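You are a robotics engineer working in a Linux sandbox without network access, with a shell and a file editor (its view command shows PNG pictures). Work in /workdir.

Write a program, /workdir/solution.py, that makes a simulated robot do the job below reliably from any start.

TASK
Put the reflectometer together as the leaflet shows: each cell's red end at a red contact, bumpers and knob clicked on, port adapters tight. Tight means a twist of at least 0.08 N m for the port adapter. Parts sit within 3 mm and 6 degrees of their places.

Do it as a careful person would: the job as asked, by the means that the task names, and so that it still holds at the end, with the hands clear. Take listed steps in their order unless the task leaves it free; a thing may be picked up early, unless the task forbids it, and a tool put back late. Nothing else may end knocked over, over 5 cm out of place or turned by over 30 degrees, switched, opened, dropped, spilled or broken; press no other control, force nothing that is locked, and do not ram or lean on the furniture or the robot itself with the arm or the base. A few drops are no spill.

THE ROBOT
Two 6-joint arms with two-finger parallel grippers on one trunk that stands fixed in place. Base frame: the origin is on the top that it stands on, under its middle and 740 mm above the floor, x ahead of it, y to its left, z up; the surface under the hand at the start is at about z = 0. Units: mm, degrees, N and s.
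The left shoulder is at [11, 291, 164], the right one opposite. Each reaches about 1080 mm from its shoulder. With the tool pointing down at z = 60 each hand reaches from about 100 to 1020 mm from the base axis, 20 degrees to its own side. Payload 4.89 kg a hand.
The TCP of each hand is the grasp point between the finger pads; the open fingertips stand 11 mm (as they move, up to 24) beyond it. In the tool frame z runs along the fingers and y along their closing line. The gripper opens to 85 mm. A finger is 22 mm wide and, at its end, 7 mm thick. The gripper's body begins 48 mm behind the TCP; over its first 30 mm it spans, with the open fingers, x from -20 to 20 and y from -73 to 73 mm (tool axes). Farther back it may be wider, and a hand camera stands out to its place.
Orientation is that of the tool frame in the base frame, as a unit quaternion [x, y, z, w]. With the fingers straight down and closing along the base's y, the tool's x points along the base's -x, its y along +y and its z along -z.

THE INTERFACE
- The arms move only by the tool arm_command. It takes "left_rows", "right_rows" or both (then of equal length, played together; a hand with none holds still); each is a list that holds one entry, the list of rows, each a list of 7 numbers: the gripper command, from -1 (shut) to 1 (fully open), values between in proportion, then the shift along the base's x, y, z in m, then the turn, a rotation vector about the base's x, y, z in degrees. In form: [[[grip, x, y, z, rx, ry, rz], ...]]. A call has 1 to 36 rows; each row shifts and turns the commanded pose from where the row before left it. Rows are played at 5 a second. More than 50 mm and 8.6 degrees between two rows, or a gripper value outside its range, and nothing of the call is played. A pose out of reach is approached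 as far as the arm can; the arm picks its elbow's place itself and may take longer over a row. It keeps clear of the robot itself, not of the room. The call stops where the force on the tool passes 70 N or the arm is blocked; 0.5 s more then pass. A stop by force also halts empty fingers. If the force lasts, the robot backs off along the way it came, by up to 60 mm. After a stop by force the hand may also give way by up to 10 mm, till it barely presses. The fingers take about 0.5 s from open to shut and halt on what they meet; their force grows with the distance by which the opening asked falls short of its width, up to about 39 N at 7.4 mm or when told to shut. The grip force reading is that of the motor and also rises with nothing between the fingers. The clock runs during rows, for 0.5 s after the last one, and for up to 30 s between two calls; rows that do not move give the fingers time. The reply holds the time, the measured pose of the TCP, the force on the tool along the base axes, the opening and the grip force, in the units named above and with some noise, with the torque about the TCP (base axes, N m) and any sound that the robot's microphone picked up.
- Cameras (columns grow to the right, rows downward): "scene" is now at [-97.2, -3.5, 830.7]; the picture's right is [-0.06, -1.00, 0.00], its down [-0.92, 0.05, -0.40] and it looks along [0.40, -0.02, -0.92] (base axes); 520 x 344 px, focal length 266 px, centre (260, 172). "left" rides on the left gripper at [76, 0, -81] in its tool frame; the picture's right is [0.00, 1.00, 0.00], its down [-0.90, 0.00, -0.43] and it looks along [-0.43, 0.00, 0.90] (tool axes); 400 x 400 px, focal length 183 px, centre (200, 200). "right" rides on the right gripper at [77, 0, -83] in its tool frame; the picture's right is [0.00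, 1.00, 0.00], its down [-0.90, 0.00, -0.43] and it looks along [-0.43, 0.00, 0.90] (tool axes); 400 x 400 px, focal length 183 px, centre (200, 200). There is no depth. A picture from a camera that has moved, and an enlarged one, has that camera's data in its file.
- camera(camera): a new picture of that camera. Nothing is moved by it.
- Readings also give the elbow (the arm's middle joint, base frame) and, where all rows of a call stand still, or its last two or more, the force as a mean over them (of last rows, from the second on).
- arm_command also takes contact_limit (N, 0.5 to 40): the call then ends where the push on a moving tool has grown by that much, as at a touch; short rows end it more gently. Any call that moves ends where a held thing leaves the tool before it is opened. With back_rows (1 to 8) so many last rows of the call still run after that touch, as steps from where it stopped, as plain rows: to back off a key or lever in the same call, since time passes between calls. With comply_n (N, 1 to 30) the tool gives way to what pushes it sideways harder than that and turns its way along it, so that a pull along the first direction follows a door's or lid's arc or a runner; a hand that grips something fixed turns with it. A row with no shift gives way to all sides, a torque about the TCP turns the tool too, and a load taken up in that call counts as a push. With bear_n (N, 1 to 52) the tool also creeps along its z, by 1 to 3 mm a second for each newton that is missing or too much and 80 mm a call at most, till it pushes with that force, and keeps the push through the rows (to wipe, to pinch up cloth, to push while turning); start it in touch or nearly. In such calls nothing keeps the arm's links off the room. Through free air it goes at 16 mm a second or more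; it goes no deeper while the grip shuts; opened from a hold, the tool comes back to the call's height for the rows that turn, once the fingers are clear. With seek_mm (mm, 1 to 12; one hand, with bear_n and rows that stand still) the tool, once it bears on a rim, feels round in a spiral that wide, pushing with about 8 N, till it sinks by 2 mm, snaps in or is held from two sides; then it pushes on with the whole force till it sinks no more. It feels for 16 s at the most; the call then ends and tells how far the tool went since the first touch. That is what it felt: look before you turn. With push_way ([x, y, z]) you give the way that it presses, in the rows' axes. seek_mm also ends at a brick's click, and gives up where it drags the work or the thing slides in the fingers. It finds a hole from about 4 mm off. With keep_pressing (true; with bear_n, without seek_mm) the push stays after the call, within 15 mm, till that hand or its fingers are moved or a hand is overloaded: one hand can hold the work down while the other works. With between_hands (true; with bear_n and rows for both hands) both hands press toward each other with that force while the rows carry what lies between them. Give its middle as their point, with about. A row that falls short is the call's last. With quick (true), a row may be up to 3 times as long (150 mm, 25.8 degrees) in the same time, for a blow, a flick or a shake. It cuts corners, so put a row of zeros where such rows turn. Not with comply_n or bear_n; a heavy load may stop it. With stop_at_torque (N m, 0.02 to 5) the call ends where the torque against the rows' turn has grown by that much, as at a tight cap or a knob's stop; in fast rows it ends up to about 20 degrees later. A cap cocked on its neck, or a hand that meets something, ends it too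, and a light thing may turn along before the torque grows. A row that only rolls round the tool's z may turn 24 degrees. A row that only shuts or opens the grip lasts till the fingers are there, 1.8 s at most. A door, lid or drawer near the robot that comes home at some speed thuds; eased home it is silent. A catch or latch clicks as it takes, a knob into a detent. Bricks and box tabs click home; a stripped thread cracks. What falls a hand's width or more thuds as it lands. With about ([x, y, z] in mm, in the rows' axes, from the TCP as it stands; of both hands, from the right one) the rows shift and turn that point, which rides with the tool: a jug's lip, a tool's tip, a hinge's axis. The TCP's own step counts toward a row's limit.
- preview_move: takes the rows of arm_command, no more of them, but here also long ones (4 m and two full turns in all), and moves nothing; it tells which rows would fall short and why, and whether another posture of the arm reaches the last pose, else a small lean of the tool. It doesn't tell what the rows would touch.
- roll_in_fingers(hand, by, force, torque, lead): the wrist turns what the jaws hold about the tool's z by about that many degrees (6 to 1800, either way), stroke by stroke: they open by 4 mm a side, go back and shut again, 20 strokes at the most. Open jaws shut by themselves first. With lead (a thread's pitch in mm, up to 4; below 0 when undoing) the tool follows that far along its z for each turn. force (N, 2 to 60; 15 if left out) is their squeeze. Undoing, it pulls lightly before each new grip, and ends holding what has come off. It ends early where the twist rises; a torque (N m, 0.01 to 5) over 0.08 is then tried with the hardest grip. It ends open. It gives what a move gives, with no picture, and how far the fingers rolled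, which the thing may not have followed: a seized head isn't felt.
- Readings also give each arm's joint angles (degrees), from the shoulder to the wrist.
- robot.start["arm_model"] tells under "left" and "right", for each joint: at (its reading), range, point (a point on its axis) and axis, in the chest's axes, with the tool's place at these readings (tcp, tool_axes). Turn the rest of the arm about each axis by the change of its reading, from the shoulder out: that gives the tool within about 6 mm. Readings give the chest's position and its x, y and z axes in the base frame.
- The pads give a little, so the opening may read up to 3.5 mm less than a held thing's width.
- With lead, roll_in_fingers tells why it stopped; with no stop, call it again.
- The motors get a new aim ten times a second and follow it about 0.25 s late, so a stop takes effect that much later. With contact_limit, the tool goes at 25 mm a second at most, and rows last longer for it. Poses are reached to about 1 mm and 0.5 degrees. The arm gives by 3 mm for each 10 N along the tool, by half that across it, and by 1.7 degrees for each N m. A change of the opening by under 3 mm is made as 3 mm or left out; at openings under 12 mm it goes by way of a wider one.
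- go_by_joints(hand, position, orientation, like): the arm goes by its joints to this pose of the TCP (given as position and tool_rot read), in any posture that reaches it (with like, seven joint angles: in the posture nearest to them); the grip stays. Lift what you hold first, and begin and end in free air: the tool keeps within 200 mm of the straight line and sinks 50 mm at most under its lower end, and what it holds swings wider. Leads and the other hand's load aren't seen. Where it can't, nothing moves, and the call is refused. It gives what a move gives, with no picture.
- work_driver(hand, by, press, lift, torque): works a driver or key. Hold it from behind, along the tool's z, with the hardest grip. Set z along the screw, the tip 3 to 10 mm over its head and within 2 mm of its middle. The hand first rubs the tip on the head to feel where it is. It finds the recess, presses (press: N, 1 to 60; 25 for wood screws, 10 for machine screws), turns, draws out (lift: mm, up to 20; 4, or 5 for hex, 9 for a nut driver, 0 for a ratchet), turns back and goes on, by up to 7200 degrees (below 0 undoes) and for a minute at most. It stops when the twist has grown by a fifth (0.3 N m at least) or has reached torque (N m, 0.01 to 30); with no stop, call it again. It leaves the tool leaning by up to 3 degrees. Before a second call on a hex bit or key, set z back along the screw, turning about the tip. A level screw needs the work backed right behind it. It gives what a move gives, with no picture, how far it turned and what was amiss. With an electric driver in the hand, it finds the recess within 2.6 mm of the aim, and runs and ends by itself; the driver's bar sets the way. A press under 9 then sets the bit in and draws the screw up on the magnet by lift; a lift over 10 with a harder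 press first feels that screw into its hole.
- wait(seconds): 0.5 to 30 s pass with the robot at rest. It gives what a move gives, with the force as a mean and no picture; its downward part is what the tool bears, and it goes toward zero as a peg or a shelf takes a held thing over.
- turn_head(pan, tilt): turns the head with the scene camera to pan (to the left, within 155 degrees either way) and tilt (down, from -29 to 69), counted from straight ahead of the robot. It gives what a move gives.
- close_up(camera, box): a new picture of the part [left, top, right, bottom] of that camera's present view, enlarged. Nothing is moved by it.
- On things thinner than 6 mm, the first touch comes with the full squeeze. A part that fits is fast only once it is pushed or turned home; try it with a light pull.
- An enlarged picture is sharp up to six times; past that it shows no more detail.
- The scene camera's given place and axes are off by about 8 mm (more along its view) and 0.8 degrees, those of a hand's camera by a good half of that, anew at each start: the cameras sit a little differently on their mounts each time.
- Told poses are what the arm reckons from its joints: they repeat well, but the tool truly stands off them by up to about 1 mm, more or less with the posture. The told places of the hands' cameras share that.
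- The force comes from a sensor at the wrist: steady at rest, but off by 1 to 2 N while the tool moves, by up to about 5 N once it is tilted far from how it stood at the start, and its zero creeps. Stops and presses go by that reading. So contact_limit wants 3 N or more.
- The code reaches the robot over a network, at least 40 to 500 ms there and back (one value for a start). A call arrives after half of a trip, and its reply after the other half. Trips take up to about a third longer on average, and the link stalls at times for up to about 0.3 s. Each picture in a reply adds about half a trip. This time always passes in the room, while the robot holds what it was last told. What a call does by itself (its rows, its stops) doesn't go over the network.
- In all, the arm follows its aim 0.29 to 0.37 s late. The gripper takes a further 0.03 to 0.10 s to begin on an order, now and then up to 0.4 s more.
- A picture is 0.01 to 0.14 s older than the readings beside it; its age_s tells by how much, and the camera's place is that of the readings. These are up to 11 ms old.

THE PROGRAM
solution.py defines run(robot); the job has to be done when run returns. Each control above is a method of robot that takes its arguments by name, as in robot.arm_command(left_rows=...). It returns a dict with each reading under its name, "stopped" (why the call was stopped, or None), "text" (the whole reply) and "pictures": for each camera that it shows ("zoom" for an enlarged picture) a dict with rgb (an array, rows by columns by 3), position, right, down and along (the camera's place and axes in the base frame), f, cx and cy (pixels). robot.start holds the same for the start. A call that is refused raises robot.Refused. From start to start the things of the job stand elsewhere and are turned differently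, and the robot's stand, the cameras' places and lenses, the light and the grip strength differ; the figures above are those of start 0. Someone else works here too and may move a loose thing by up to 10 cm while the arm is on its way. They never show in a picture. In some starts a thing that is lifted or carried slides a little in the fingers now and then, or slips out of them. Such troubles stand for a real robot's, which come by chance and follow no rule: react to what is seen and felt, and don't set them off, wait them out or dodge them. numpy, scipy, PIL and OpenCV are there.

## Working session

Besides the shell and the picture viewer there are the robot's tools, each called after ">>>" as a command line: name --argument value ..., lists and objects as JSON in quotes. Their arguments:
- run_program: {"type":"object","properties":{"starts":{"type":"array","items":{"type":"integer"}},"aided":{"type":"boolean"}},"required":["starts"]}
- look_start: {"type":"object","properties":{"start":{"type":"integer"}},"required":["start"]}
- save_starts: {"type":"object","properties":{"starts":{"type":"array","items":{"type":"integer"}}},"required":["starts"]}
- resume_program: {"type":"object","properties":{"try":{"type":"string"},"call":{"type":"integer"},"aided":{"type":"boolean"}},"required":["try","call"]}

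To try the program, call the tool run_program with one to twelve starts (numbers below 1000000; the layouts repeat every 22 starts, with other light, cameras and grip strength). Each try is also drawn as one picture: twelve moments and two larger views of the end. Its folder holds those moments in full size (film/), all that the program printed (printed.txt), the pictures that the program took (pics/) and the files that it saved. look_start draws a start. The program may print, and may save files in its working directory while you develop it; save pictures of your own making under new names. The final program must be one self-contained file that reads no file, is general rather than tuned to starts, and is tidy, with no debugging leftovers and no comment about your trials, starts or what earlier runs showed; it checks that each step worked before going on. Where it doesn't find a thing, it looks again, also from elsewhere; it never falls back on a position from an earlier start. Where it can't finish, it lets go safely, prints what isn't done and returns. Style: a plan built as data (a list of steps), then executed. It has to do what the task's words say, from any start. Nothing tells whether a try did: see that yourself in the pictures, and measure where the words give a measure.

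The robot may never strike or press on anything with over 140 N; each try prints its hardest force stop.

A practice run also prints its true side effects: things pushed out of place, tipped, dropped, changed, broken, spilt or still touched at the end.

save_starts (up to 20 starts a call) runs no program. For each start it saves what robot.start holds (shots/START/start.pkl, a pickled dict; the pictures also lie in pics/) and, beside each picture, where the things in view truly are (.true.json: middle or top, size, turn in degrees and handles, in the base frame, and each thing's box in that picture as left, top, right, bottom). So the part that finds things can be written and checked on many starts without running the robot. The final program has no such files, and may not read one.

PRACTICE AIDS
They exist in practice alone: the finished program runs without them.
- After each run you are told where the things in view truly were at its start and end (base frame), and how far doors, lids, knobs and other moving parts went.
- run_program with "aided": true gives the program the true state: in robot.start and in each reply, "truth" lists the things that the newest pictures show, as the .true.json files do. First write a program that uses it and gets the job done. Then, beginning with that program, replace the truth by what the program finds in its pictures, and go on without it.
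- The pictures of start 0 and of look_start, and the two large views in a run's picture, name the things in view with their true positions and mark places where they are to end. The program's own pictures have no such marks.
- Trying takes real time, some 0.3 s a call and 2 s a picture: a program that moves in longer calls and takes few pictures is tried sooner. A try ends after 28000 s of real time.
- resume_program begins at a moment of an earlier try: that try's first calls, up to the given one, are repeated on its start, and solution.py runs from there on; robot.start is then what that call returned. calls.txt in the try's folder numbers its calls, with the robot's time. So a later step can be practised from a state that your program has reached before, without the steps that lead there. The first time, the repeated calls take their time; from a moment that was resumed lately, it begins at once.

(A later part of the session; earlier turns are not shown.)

```bash
cd /workdir; cat src/30_vision.py src/40_survey.py
```

```text
# --------------------------------------------------------------------------- fitting models to pictures

def features(rgb):
    """Brightness and two colour opponents, scaled so that shading counts for less than hue."""
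    r, g, b = np.moveaxis(np.asarray(rgb, np.float32), -1, 0)
    level = np.maximum(np.maximum(r, g), b) + 25
    return np.stack([0.5 * np.log(level), (r - g) / level, ((r + g) / 2 - b) / level], -1)


class View:
    """A picture with its camera's pose, corrected by the error of the camera's mount."""

    def __init__(self, picture, mount, gain=1.0):
        left, _, right = np.linalg.svd(np.column_stack([picture[k] for k in ("right", "down", "along")]))
        self.told = frame(left @ right, picture["position"])
        self.focal, self.centre = picture["f"], np.array([picture["cx"], picture["cy"]]) - 0.5
        self.robot = []
        rgb = np.asarray(picture["rgb"], np.float32)
        glare = np.clip((rgb.min(2, keepdims=True) - 215) / 30, 0, 1)
        self.set_colours(rgb * np.float32(gain + glare * (np.max(gain) - gain)))
        self.set_mount(mount)

    def set_colours(self, rgb):
        self.rgb, self.size = rgb, np.array(rgb.shape[1::-1])
        self.traits = features(cv2.GaussianBlur(rgb, (0, 0), 0.8))

    def set_mount(self, mount):
        self.pose = self.told @ mount
        self.eye = self.pose[:3, 3]

    def shrunk(self, factor):
        if factor < 1.2:
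            return self
        small = copy.copy(self)
        small.set_colours(cv2.resize(self.rgb, None, fx=1 / factor, fy=1 / factor, interpolation=cv2.INTER_AREA))
        small.focal, small.centre = self.focal / factor, (self.centre + 0.5) / factor - 0.5
        return small

    def unshaded(self):
        flat = copy.copy(self)
        flat.set_colours(self.rgb * 130 / (self.rgb.max(2, keepdims=True) + 5))
        return flat

    def unbounded(self):
        """The same camera with no edge to its picture and no robot in it, to count what could show."""
        wide = copy.copy(self)
        wide.centre, wide.size, wide.robot = self.centre + 1e4, self.size + 2e4, []
        return wide

    def project(self, points):
        local = (np.asarray(points, float) - self.eye) @ self.pose[:3, :3]
        return local[..., :2] / np.maximum(local[..., 2:], 1.0) * self.focal + self.centre

    def scale(self, points):
        """Pixels for each mm at these points."""
        return self.focal / np.maximum((np.asarray(points, float) - self.eye) @ self.pose[:3, 2], 1.0)

    def rays(self, pixels):
        flat = (np.asarray(pixels, float) - self.centre) / self.focal
        return unit(np.concatenate([flat, np.ones_like(flat[..., :1])], -1)) @ self.pose[:3, :3].T

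    def on_plane(self, pixels, z):
        rays = self.rays(pixels)
        return self.eye + rays * ((z - self.eye[2]) / np.minimum(rays[..., 2:], -1e-3))

    def inside(self, pixels, margin=0):
        return np.all((pixels >= margin) & (pixels <= self.size - 1 - margin), -1)


def sample(image, pixels):
    return cv2.remap(image, np.asarray(pixels, np.float32), None, cv2.INTER_LINEAR,
                     borderMode=cv2.BORDER_REPLICATE)


class Outline:
    """The edges of a posed model that a view should show, each with the contrast to be expected."""

    def __init__(self, view, solids, pose, others, most=1500):
        eye = carry(inv(pose), view.eye)
        points, tangents = (np.vstack(each) for each in zip(*(solid.edges(eye) for solid in solids)))
        world = carry(pose, points)
        pixels, scale = view.project(world), view.scale(world)
        along = view.project(world + tangents @ pose[:3, :3].T) - pixels
        normals = unit(along[:, ::-1] * [1, -1])
        index = np.flatnonzero(view.inside(pixels, 4) & (norm(along, axis=1) > 0.25 * scale))
        aside = normals[index] * np.maximum(0.4 * scale[index], 0.8)[:, None]
        rays = view.rays(np.vstack([pixels[index] + aside, pixels[index] - aside]))
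        depth, colour, owner, mirror = cast([(solids, pose), *others, *view.robot], view.eye, rays)
        behind = depth.reshape(2, -1) - norm(world[index] - view.eye, axis=1)
        slack = 1.5 + 2.0 / scale[index]
        own = (owner.reshape(2, -1) == 0) & (abs(behind) < 2 * slack)
        free = own | (behind > -slack)
        sides = features(colour).reshape(2, -1, 3)
        contrast = sides[0] - sides[1]
        rim = own.all(0) & (norm(contrast[:, 1:], axis=1) < 0.2) & (sides[..., 0].max(0) > 2.65)
        keep = own.any(0) & free.all(0) & (norm(contrast, axis=1) > 0.07)
        keep &= rim | ~mirror.reshape(2, -1).any(0)
        keep &= np.cumsum(keep) % (keep.sum() // most + 1) == 0
        self.view, self.index = view, index[keep]
        self.points, self.normals, self.scale = points[self.index], normals[self.index], scale[self.index]
        self.strength = np.minimum(norm(contrast[keep], axis=1), 0.45)
        self.way = unit(contrast[keep]).astype(np.float32)

    def response(self, pixels, normals):
        """How much of the expected contrast shows at pixels (edges by trials by 2)."""
        traits = self.view.traits
        change = sample(traits, pixels + 1.5 * normals) - sample(traits, pixels - 1.5 * normals)
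        wanted = np.einsum("etc,ec->et", change, self.way)
        stray = np.sqrt(np.maximum(np.einsum("etc,etc->et", change, change) - wanted ** 2, 0))
        return (wanted - 0.4 * stray) / self.strength[:, None]

    def match(self, pose, reach):
        """The pixel at which each edge is found within reach (mm), and whether it is."""
        pixels = self.view.project(carry(pose, self.points))
        span = np.maximum(reach * self.scale, 1.5)
        steps = np.arange(-math.ceil(2 * span.max()) - 3, math.ceil(2 * span.max()) + 4) / 2
        normals = self.normals[:, None]
        line = pixels[:, None] + steps[:, None] * normals
        response = self.response(line, normals)
        peak = (response >= np.roll(response, 1, 1)) & (response >= np.roll(response, -1, 1))
        away = abs(steps) / span[:, None]
        merit = np.where(peak & (away <= 1), np.minimum(response, 0.8) * (1 - 0.4 * away), 0)
        best, rows = merit.argmax(1), np.arange(len(pixels))
        found = (merit[rows, best] > 0) & (response[rows, best] > np.maximum(0.2, 0.025 / self.strength))
        slope = norm(sample(self.view.rgb, line + normals) - sample(self.view.rgb, line - normals), axis=-1)
        slope = slope * (abs(steps - steps[best][:, None]) <= 1.5)
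        weight = np.maximum(slope - 0.6 * slope.max(1, keepdims=True), 0) + 1e-9
        return pixels + self.normals * (weight @ steps / weight.sum(1))[:, None], found


def sweep(view, solids, pose, others, reach, swing=0.0, rise=0.0):
    """The pose within reach (mm), swing (degrees of yaw) and rise (mm) where most edges show, and their share."""
    scale = float(view.scale(pose[:3, 3]))
    step = max(1.6 / scale, reach / 12)
    outline = Outline(view.shrunk(step * scale / 1.6), solids, pose, others, most=240)
    if len(outline.points) < 8:
        return pose, 0.0
    size = max(norm(outline.points, axis=1).max(), 1)
    toward = (view.eye - pose[:3, 3]) / max(view.eye[2] - pose[2, 3], 50)

    def steps(limit, stride):
        return np.arange(-int(limit / stride), int(limit / stride) + 1) * stride

    shifts = np.array([(x, y, 0) for x in steps(reach, step) for y in steps(reach, step)
                       if math.hypot(x, y) <= reach + step / 2])
    best, most = pose, -np.inf
    for lift in steps(rise, 1.3 * step / size * (view.eye[2] - pose[2, 3])):
        for yaw in steps(swing, math.degrees(1.3 * step / size)):
            trial = frame(at(yaw=yaw) @ pose, pose[:3, 3] + lift * toward)
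            pixels = outline.view.project(carry(trial, outline.points)[:, None] + shifts)
            merit = outline.strength @ np.clip(outline.response(pixels, outline.normals[:, None]), -0.15, 0.7)
            if merit.max() > most:
                best, most = shifted(trial, shifts[merit.argmax()]), merit.max()
    return best, most / outline.strength.sum() / 0.7


def edge_equations(outline, pose, targets):
    """Distances (mm) from model edges to found ones, and their slopes by part pose and by mount."""
    view = outline.view
    world = carry(pose, outline.points)
    local = carry(inv(view.pose), world)
    misses = np.sum((targets - view.project(world)) * outline.normals, 1) / outline.scale
    slope = np.c_[outline.normals, -np.sum(outline.normals * local[:, :2], 1) / local[:, 2]]
    own = slope @ view.pose[:3, :3].T @ pose[:3, :3]
    return misses, np.c_[own, np.radians(np.cross(outline.points, own)),
                         -slope, -np.radians(np.cross(local, slope))]


Fit = namedtuple("Fit", "pose support edges mount")
FLAT = (20, 20, 0, 0, 0, 20)


def fit(views, solids, pose, others=(), freedom=FLAT, reach=2.0, mount_freedom=(0,) * 6):
    """Fits a model to its edges in the views.

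    The freedoms say how far (mm, degrees) the part's pose and the camera's mount may be off.
    The support is the share of the expected edges that show where the fitted model has them.
    """
    spread = np.array([*freedom, *mount_freedom], float)
    mount, moved = inv(views[0].told) @ views[0].pose, np.zeros(12)
    support, edges = 0.0, 0
    for searches in ((reach, 0.6 * reach), (0.4 * reach, 0.6)):
        outlines = [o for o in (Outline(view, solids, pose, others) for view in views) if len(o.points)]
        edges = sum(len(o.points) for o in outlines)
        if edges < 8:
            return Fit(pose, 0.0, edges, mount)
        strength = np.concatenate([o.strength for o in outlines])
        grain = np.concatenate([np.maximum(0.7 / o.scale, 0.25) for o in outlines])
        for search in searches:
            targets, found = zip(*(o.match(pose, search) for o in outlines))
            found = np.concatenate(found)
            for _ in range(4):
                parts = [edge_equations(o, pose, t) for o, t in zip(outlines, targets)]
                misses, slopes = (np.concatenate(each) for each in zip(*parts))
                limit = np.maximum(grain, 0.4 * search)
                weight = found * strength / (1 + (misses / limit) ** 2) ** 2 / grain ** 2
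                slopes = slopes * spread
                step = np.linalg.solve(slopes.T @ (slopes * weight[:, None]) + np.eye(12),
                                       slopes.T @ (weight * misses) - moved)
                moved += step
                step *= spread
                pose = nudged(pose, step[:6])
                if any(mount_freedom):
                    mount = mount @ frame(spin(step[9:]), step[6:9])
                    for view in views:
                        view.set_mount(mount)
        support = float(strength @ (found & (abs(misses) < 1.6 * grain)) / strength.sum())
    return Fit(pose, support, edges, mount)


def likeness(view, solids, pose, others):
    """The share of a posed model's visible surface that has the hue which the model gives it."""
    pixels = view.project(carry(pose, np.vstack([solid.points for solid in solids])))
    grid = np.stack(np.meshgrid(*np.linspace(pixels.min(0), pixels.max(0), 22).T), -1).reshape(-1, 2)
    grid = grid[view.inside(grid)]
    _, colour, owner, mirror = cast([(solids, pose), *others, *view.robot], view.eye, view.rays(grid))
    own = (owner == 0) & ~mirror
    if own.sum() < 20:
        return 0.0
    seen, expected = sample(view.traits, grid[None, own])[0, :, 1:], features(colour[own])[:, 1:]
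    return float(np.mean(norm(seen - expected, axis=1) < 0.16 + np.minimum(0.7 * norm(expected, axis=1), 0.3)))

# --------------------------------------------------------------------------- finding things

WORK_AREA = np.array([[-70, -680], [730, 680]])
HUES = {"red": (-18, 9, 0.5), "orange": (9, 31, 0.5), "yellow": (31, 68, 0.28), "green": (90, 165, 0.25),
        "teal": (172, 208, 0.38), "blue": (212, 250, 0.5)}


@dataclass(eq=False)
class Thing:
    kind: Kind
    pose: np.ndarray
    seen_close: bool = False

    @property
    def body(self):
        return self.kind.solids, self.pose

    @property
    def cloud(self):
        return carry(self.pose, self.kind.cloud)


def white_balance(view):
    """The gains that give the bench its nominal colour in a view that shows much of it."""
    grid = np.stack(np.meshgrid(*np.linspace([0, 0], view.size - 1, 70).T), -1).reshape(-1, 2)
    ground = view.on_plane(grid, 0)
    colours = sample(view.rgb, grid[None, (abs(ground[:, 0] - 280) < 220) & (abs(ground[:, 1]) < 450)])[0] + 1
    colours = colours[np.ptp(colours, axis=1) < 0.35 * colours.max(1)]
    low, high = np.percentile(colours[:, 1], [55, 80])
    return np.array(PAINT["table"]) / np.median(colours[(colours[:, 1] >= low) & (colours[:, 1] <= high)], axis=0)


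class Chart:
    """A view redrawn as from straight above, a pixel to the mm, and the coloured patches in it."""

    def __init__(self, view, area, z=12.0):
        self.view, self.corner, self.z, self.known = view, np.array(area[0], int), z, {}
        x, y = np.meshgrid(*(np.arange(int(a), int(b)) for a, b in zip(*area)))
        pixels = view.project(np.stack([x, y, np.full(x.shape, z)], -1))
        self.valid = view.inside(pixels)
        self.rgb = cv2.GaussianBlur(sample(view.rgb, pixels), (0, 0), 0.7)
        self.hue, self.saturation, self.value = cv2.split(cv2.cvtColor(self.rgb, cv2.COLOR_RGB2HSV))

    def masks(self, tint):
        if tint in HUES:
            low, high, least = HUES[tint]
            return [((self.hue - low) % 360 < high - low) & (self.saturation > least) & (self.value > 45)]
        grey = self.saturation < 0.3
        if tint == "warm":
            return [grey & (cv2.blur(self.rgb[..., 0] - self.rgb[..., 2], (5, 5)) > -0.025 * self.value)]
        if tint == "bright":
            return [grey & (self.value > level) for level in (165, 195)]
        ground = cv2.medianBlur(np.clip(self.value / 1.5, 0, 255).astype(np.uint8), 61) * 1.5 + 1
        ratio = self.value / ground
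        return [grey & (ratio > 1.3), (ratio > 1.15) | (ratio < 0.7), grey & ((ratio > 1.08) | (ratio < 0.8))]

    def patches(self, tint):
        """The middle, yaw, length and width of each patch of a tint, with and without its thin parts."""
        if tint not in self.known:
            self.known[tint] = []
            for mask, trim in itertools.product(self.masks(tint), (1, 5)):
                mask = cv2.morphologyEx((mask & self.valid).astype(np.uint8), cv2.MORPH_CLOSE, np.ones((3, 3)))
                mask = cv2.morphologyEx(mask, cv2.MORPH_OPEN, np.ones((trim, trim)))
                for contour in cv2.findContours(mask, cv2.RETR_LIST, cv2.CHAIN_APPROX_SIMPLE)[0]:
                    middle, sides, yaw = cv2.minAreaRect(contour)
                    if min(sides) >= 5 and cv2.contourArea(contour, True) <= 0:
                        self.known[tint].append((np.array([*(self.corner + middle), self.z]),
                                                 yaw + 90 * (sides[1] > sides[0]), max(sides), min(sides)))
        return self.known[tint]

    def guesses(self, kind):
        """Rough poses of what might be things of a kind, each with how far off (mm, degrees) it may be."""
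        guesses = []
        for middle, yaw, long, wide in itertools.chain(*map(self.patches, kind.tint.split())):
            if (0.6 * kind.size[0] < long < 1.15 * kind.size[0] + 22 and 0.4 * kind.size[1] < wide < kind.size[1] + 26
                    and all(norm(middle[:2] - pose[:2, 3]) > 5 for pose, _, _ in guesses)):
                swing = kind.period and (90 if long < 1.35 * wide else min(600 / kind.radius, 25))
                guesses += [(at(*middle[:2], 0, yaw + turn), 10 + kind.radius / 8, swing)
                            for turn in (0, 180)[:1 + (kind.period == 360)]]
        return guesses


def confirm(view, kind, pose, others, loose_height=False):
    """Fits a resting thing to a view from a pose close by; gives its pose and how well it is borne out."""
    tilt = 6 if kind is BOARD else 3 * (kind is CELL and loose_height)
    freedom = kind.freedom((20, 20, 10 * loose_height), (tilt, tilt, 20))
    if kind.radius > 80:
        pose = fit([view.shrunk(2)], kind.solids, pose, others, freedom, 6).pose
    result = fit([view], kind.solids, pose, others, freedom)
    seen = min(1.0, 2.5 * result.edges / max(len(Outline(view.unbounded(), kind.solids, result.pose, ()).points), 1))
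    return result.pose, seen * result.support * min(1.0, likeness(view, kind.solids, result.pose, others) / 0.7)


def find_leaflet(chart):
    """The leaflet on its easel, told from the bench by its warmer hue."""
    view, best = chart.view.shrunk(4).unshaded(), (None, 0.3)
    for middle, _, long, wide in chart.patches("warm"):
        if long > 330 and wide > 60:
            pose, _ = sweep(view, LEAFLET.solids, at(middle[0] - wide / 2, middle[1]), (), 100, 12)
            best = max(best, sweep(view, LEAFLET.solids, pose, (), 15, 3), key=lambda each: each[1])
    return best[0]


def find_shell(chart, kind):
    """The back shell with what has been fitted to it, from two of its posts that lie diagonally apart."""
    posts = []
    for middle, _, long, _ in chart.patches("orange"):
        if 12 < long < 60 and all(norm(middle - other) > 8 for other in posts):
            posts.append(middle)
    view, slant, found = chart.view, math.degrees(math.atan2(*POSTS[0][::-1])), []
    for a, b in itertools.combinations((view.on_plane(view.project(post), 22) for post in posts), 2):
        if abs(norm(b - a) / norm(POSTS[0]) - 2) < 0.15:
            for turn in (slant, -slant, 180 + slant, 180 - slant):
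                pose = at(*(a + b)[:2] / 2, 0, math.degrees(math.atan2(*(b - a)[1::-1])) + turn)
                found.append(sweep(view.shrunk(2), kind.solids, pose, (), 12, 3))
    found = [confirm(view, kind, sweep(view, kind.solids, pose, (), 6, 2, 25)[0], (), True)
             for pose, _ in sorted(found, key=lambda each: -each[1])[:4]]
    return max([(None, 0.5), *found], key=lambda each: each[1])[0]


def find_loose(chart, kind, things):
    """The things of a kind that a chart shows besides the known things, the likeliest first."""
    view, others, trials = chart.view, [thing.body for thing in things], []
    for pose, reach, swing in chart.guesses(kind):
        ray = unit(pose[:3, 3] + UP * chart.z - view.eye)
        owner = cast(others + view.robot, view.eye, ray[None])[2][0]
        under = things[owner].kind if 0 <= owner < len(things) else None
        if owner < 0 or under in (TRAY, STAND) and kind.tint in HUES or kind.radius > 60 and under in LOOSE:
            floor = 14 if kind is BOARD else 5 * (under in (TRAY, STAND))
            trials.append(sweep(view, kind.solids, shifted(pose, ray * floor / ray[2]), others, reach, swing))
    trials = [confirm(view, kind, pose, others, kind.radius > 80)
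              for pose, share in sorted(trials, key=lambda each: -each[1])[:2 * kind.count + 4] if share > 0.15]
    found = []
    for pose, merit in sorted(trials, key=lambda each: -each[1]):
        note("  candidate", kind.name, pose[:3, 3], yaw_of(pose), merit)  #DEV
        if merit > 0.5 and all(norm((thing.pose - pose)[:2, 3]) > 0.8 * kind.size[1] for thing in found):
            found.append(Thing(kind, pose))
    return found
```

```bash
cd /workdir; cat src/50_arm.py
```

```text
# --------------------------------------------------------------------------- the arms

UPPER_ARM, FOREARM, SIDESTEP, WRIST_LINK, TOOL_LENGTH = 425, 392, 134, 100, 242
DOWN = frame(np.diag([-1.0, 1.0, -1.0]))
HEAD_POST = np.array([[0, 0, 0, 55], *([5 - z / 9, 0, z, 27] for z in range(40, 600, 25))], float)


class Setback(Exception):
    """Something did not go as planned, and the step has to be taken up again."""


def tip_reach(opening):
    """How far the fingertips stand beyond the TCP."""
    return math.sqrt(57 ** 2 - (opening / 2 - 6) ** 2) - 33


def hand_boxes(opening):
    """The hand in its tool frame: pads, fingers, knuckles and links on both sides, then body, camera and wrist."""
    half, tip = opening / 2, tip_reach(opening)
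    side = np.array([[(-11, half, tip - 37), (11, half + 7.3, tip)],
                     [(-8, half + 7, tip - 37), (8, half + 13.3, tip - 7)],
                     [(-19, half + 1, tip - 62), (19, half + 28, tip - 36)],
                     [(-19, 0, -90), (19, max(61, half + 31), -48)]])
    middle = [[(-38, -43, -142), (38, 43, -70)], [(38, -24, -125), (98, 24, -84)], [(-45, -45, -300), (45, 45, -140)]]
    return np.concatenate([side, np.sort(side * [1, -1, 1], axis=1), middle])


def hand_solids(opening):
    return [box(*(low + high)[:2] / 2, *(high - low)[:2] + 1, low[2], high[2] + 0.8, "finger")
            for low, high in hand_boxes(opening + 1)[:8]]


def between(start, end, share):
    return frame(spin(share * spin_of(end @ inv(start))) @ start[:3, :3], start[:3, 3] + share * (end - start)[:3, 3])


class Arm:
    """One arm with its gripper and camera, what it was last told and what it holds."""

    def __init__(self, rig, name):
        self.rig, self.name, self.side = rig, name, 1 if name == "right" else -1
        self.shoulder = np.add(rig.state["arm_model"][name]["point"][0], rig.state["chest position"])
        self.aim, self.grip = self.pose, 1.0
        self.mount, self.gain, self.calibrated = np.eye(4), None, False
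        self.held, self.hold = None, None
        picture = rig.state["pictures"].get(name) or rig.call("camera", camera=name)["pictures"][name]
        self.lens = View(picture, self.mount)
        self.camera = inv(self.pose) @ self.lens.told
        self.rest = self.pose_at([-160 * self.side, 430, 300, 0, 0, 0])

    @property
    def pose(self):
        return frame(Rotation.from_quat(self.reading("tool_rot")).as_matrix(), self.reading("position"))

    def reading(self, what):
        return self.rig.state[f"{self.name}_{what}"]

    def posture(self, tool):
        """A tool pose as the arm's heading, its reach, the height, the wrist's roll and the tool's slant."""
        x, y, _ = tool[:3, 3] - TOOL_LENGTH * tool[:3, 2] - self.shoulder
        reach = math.sqrt(max(x * x + y * y - SIDESTEP ** 2, 0))
        heading = wrap(math.degrees(math.atan2(y, x) - self.side * math.atan2(SIDESTEP, reach)))
        axes = at(yaw=-heading)[:3, :3] @ tool[:3, :3]
        link = unit(np.array([-axes[2, 2], 0, axes[0, 2]]))
        roll = math.degrees(math.atan2(-link @ axes[:, 1], -link @ axes[:, 0]))
        return np.array([heading, reach, tool[2, 3], roll, *axes[:2, 2]])

    def pose_at(self, posture):
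        heading, reach, height, roll, x, y = posture
        along = np.array([x, y, -math.sqrt(1 - x * x - y * y)])
        back = unit(np.array([along[2], 0, -along[0]]))
        tool = frame(np.column_stack([back, np.cross(along, back), along]),
                     (reach + TOOL_LENGTH * x, self.side * SIDESTEP + TOOL_LENGTH * y, height))
        return at(*self.shoulder[:2], 0, heading) @ tool @ at(yaw=-roll)

    def limbs(self, tool):
        """Balls (x, y, z, radius) that fill the arm from its foot to its wrist, or None if out of reach."""
        heading, reach, _, roll, x, _ = self.posture(tool)
        link, level = unit(np.array([-tool[2, 2], x])), self.shoulder[2]
        out, up = np.array([reach, tool[2, 3] - TOOL_LENGTH * tool[2, 2] - level]) - WRIST_LINK * link
        span = math.hypot(out, up)
        if not 157 < span < 805 or reach < 60 or abs(roll) > 171:
            return None
        angle = math.atan2(up, out) + math.acos((span ** 2 + UPPER_ARM ** 2 - FOREARM ** 2) / (2 * span * UPPER_ARM))
        ahead, above = UPPER_ARM * math.cos(angle), level + UPPER_ARM * math.sin(angle)
        joints = np.array([[0, 0, 0, 76], [0, 0, 70, 60], [0, 0, level, 60], [0, 138, level, 62],
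                           [ahead, 138, above, 58], [ahead, 7, above, 55], [out, 7, level + up, 42]], float)
        balls = np.vstack([np.linspace(a, b, int(norm(b - a) / 35) + 2) for a, b in zip(joints, joints[1:])])
        return np.c_[carry(at(*self.shoulder[:2], 0, heading), balls[:, :3] * [1, self.side, 1]), balls[:, 3]]

    def swing(self, start, end):
        """The way between two poses that turns the arm about its foot, as a function of the share gone."""
        a, b = self.posture(start), self.posture(end)
        return lambda share: self.pose_at(a + share * (b - a))

    def rows(self, poses, start):
        return [[self.grip, *((b - a)[:3, 3] / 1000).tolist(), *spin_of(b @ inv(a)).tolist()]
                for a, b in zip([start, *poses], poses)]

    def command(self, tool, **arguments):
        reply = self.rig.call(tool, **arguments)
        miss = inv(self.aim) @ self.pose
        if reply["stopped"] or norm(miss[:3, 3]) > 2.5 or norm(spin_of(miss)) > 1.5 or "bear_n" in arguments:
            self.aim = self.pose
        return reply

    def play(self, poses, **options):
        """Leads the tool through poses, one to a row; tells whether it got to the last."""
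        for first in range(0, len(poses), 36):
            rows = self.rows(poses[first:first + 36], self.aim)
            goal = self.aim = poses[first + len(rows) - 1]
            self.command("arm_command", **{self.name + "_rows": [rows]}, **options)
            if self.aim is not goal:
                return False
        return True

    def go(self, *goals, pace=45.0):
        """Moves through free air by way of the goals, gathering speed and slowing down at each."""
        poses = []
        for start, end in zip([self.aim, *goals], goals):
            near = norm((end - start)[:3, 3]) < 100 and norm(spin_of(end @ inv(start))) < 10
            way = functools.partial(between, start, end) if near else self.swing(start, end)
            for count in itertools.count(1 + int(norm((end - start)[:3, 3]) / pace)):
                speed = np.minimum(np.minimum(np.arange(count), np.arange(count)[::-1]) + 0.7, 2)
                leg = [way(share) for share in np.cumsum(speed) / speed.sum()]
                rows = np.array(self.rows(leg, start))
                if norm(rows[:, 1:4], axis=1).max() <= pace / 1000 and norm(rows[:, 4:], axis=1).max() <= 8.5:
                    break
            poses += leg
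        if not self.play(poses + poses[-1:]):
            raise Setback(f"the {self.name} arm did not get where it was sent")

    def creep(self, goal, pace, limit):
        """Moves straight toward a pose until the push on the tool grows by limit; tells whether it got there."""
        count = max(1, math.ceil(norm((goal - self.aim)[:3, 3]) / pace))
        return self.play([between(self.aim, goal, (i + 1) / count) for i in range(count)], contact_limit=limit)

    def bear(self, force, rows=3, **options):
        """Presses straight down."""
        return self.command("arm_command", **{self.name + "_rows": [self.rows([self.aim] * rows, self.aim)]},
                            bear_n=force, push_way=[0, 0, -1], **options)

    def can_go(self, *goals):
        """Asks the robot whether it could pass through the goals without meeting itself."""
        poses = []
        for start, end in zip([self.aim, *goals], goals):
            change = abs(self.posture(end) - self.posture(start))
            count = 1 + int(max(change[0] / 22, change[3] / 70))
            poses += [self.swing(start, end)((i + 1) / count) for i in range(count)]
        try:
            return "fall short" not in self.rig.robot.preview_move(
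                **{self.name + "_rows": [self.rows(poses[:36], self.aim)]})["text"]
        except self.rig.robot.Refused:
            return True

    def jaws(self, opening):
        self.grip = float(np.clip(opening / 42.5 - 1, -1, 1))
        self.play([self.aim])
        return self.reading("opening")

    def look(self, points=None, margin=0.0):
        """A picture from the hand's camera, enlarged to the points and a margin (mm) round them."""
        if points is None:
            picture = self.rig.call("camera", camera=self.name)["pictures"][self.name]
        else:
            lens = self.lens
            lens.told = self.pose @ self.camera
            lens.set_mount(self.mount)
            pixels, spare = lens.project(points), margin * lens.scale(points)[:, None]
            low, high = np.maximum((pixels - spare).min(0), 0), np.minimum((pixels + spare).max(0), lens.size)
            side = int(np.clip(max(high - low), lens.size[0] / 6 + 1, lens.size[0] * 0.8))
            left, top = (int(v) for v in np.clip((low + high - side) / 2, 0, lens.size - side))
            picture = self.rig.call("close_up", camera=self.name,
                                    box=[left, top, left + side, top + side])["pictures"]["zoom"]
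        if self.gain is None:
            self.gain = white_balance(View(picture, self.mount))
        view = View(picture, self.mount, self.gain)
        view.robot = [(hand_solids(self.reading("opening")), self.pose)]
        record(self, picture, view)  #DEV
        return view


class Rig:
    """The robot with its latest readings, its two arms and the camera on its head."""

    def __init__(self, robot):
        self.robot, self.state = robot, dict(robot.start)
        self.arms = [Arm(self, "right"), Arm(self, "left")]
        self.mount = np.eye(4)

    def call(self, tool, **arguments):
        try:
            reply = getattr(self.robot, tool)(**arguments)
        except self.robot.Refused as refusal:
            raise Setback(f"{tool} was refused: {refusal}") from refusal
        self.state.update(reply)
        return reply

    def other(self, arm):
        return self.arms[arm is self.arms[0]]

    def overview(self, zoom=4):
        """The bench as the head sees it, pieced together from enlarged pictures."""
        whole = self.call("camera", camera="scene")["pictures"]["scene"]
        plain, rgb = View(whole, self.mount), cv2.resize(np.float32(whole["rgb"]), None, fx=zoom, fy=zoom)
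        tile = plain.size // zoom
        far, near = plain.project([[640, 0, 0], [-40, 0, 0]])[:, 1]
        for top in np.linspace(far, near - tile[1], math.ceil((near - far) / tile[1] - 0.15)):
            middle = plain.on_plane([plain.centre[0], top + tile[1] / 2], 0)[0]
            first, last = plain.project([[middle, 620, 0], [middle, -620, 0]])[:, 0]
            count = math.ceil((last - first) / tile[0])
            for left in np.linspace(first, last - tile[0], count):
                x, y = (int(v) for v in np.clip([left, top], 0, plain.size - tile))
                part = self.call("close_up", camera="scene",
                                 box=[x, y, x + int(tile[0]), y + int(tile[1])])["pictures"]["zoom"]
                exposure = plain.rgb[y:y + tile[1], x:x + tile[0]].mean() / np.mean(part["rgb"])
                k = zoom * whole["f"] / part["f"]
                warp = [[k, 0, zoom * whole["cx"] - 0.5 - k * (part["cx"] - 0.5)],
                        [0, k, zoom * whole["cy"] - 0.5 - k * (part["cy"] - 0.5)]]
                cv2.warpAffine(np.float32(part["rgb"] * exposure), np.array(warp), rgb.shape[1::-1], rgb,
                               borderMode=cv2.BORDER_TRANSPARENT)
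        picture = dict(whole, rgb=rgb, **{key: zoom * whole[key] for key in ("f", "cx", "cy")})
        record(None, picture, None)  #DEV
        return View(picture, self.mount, white_balance(plain))
```

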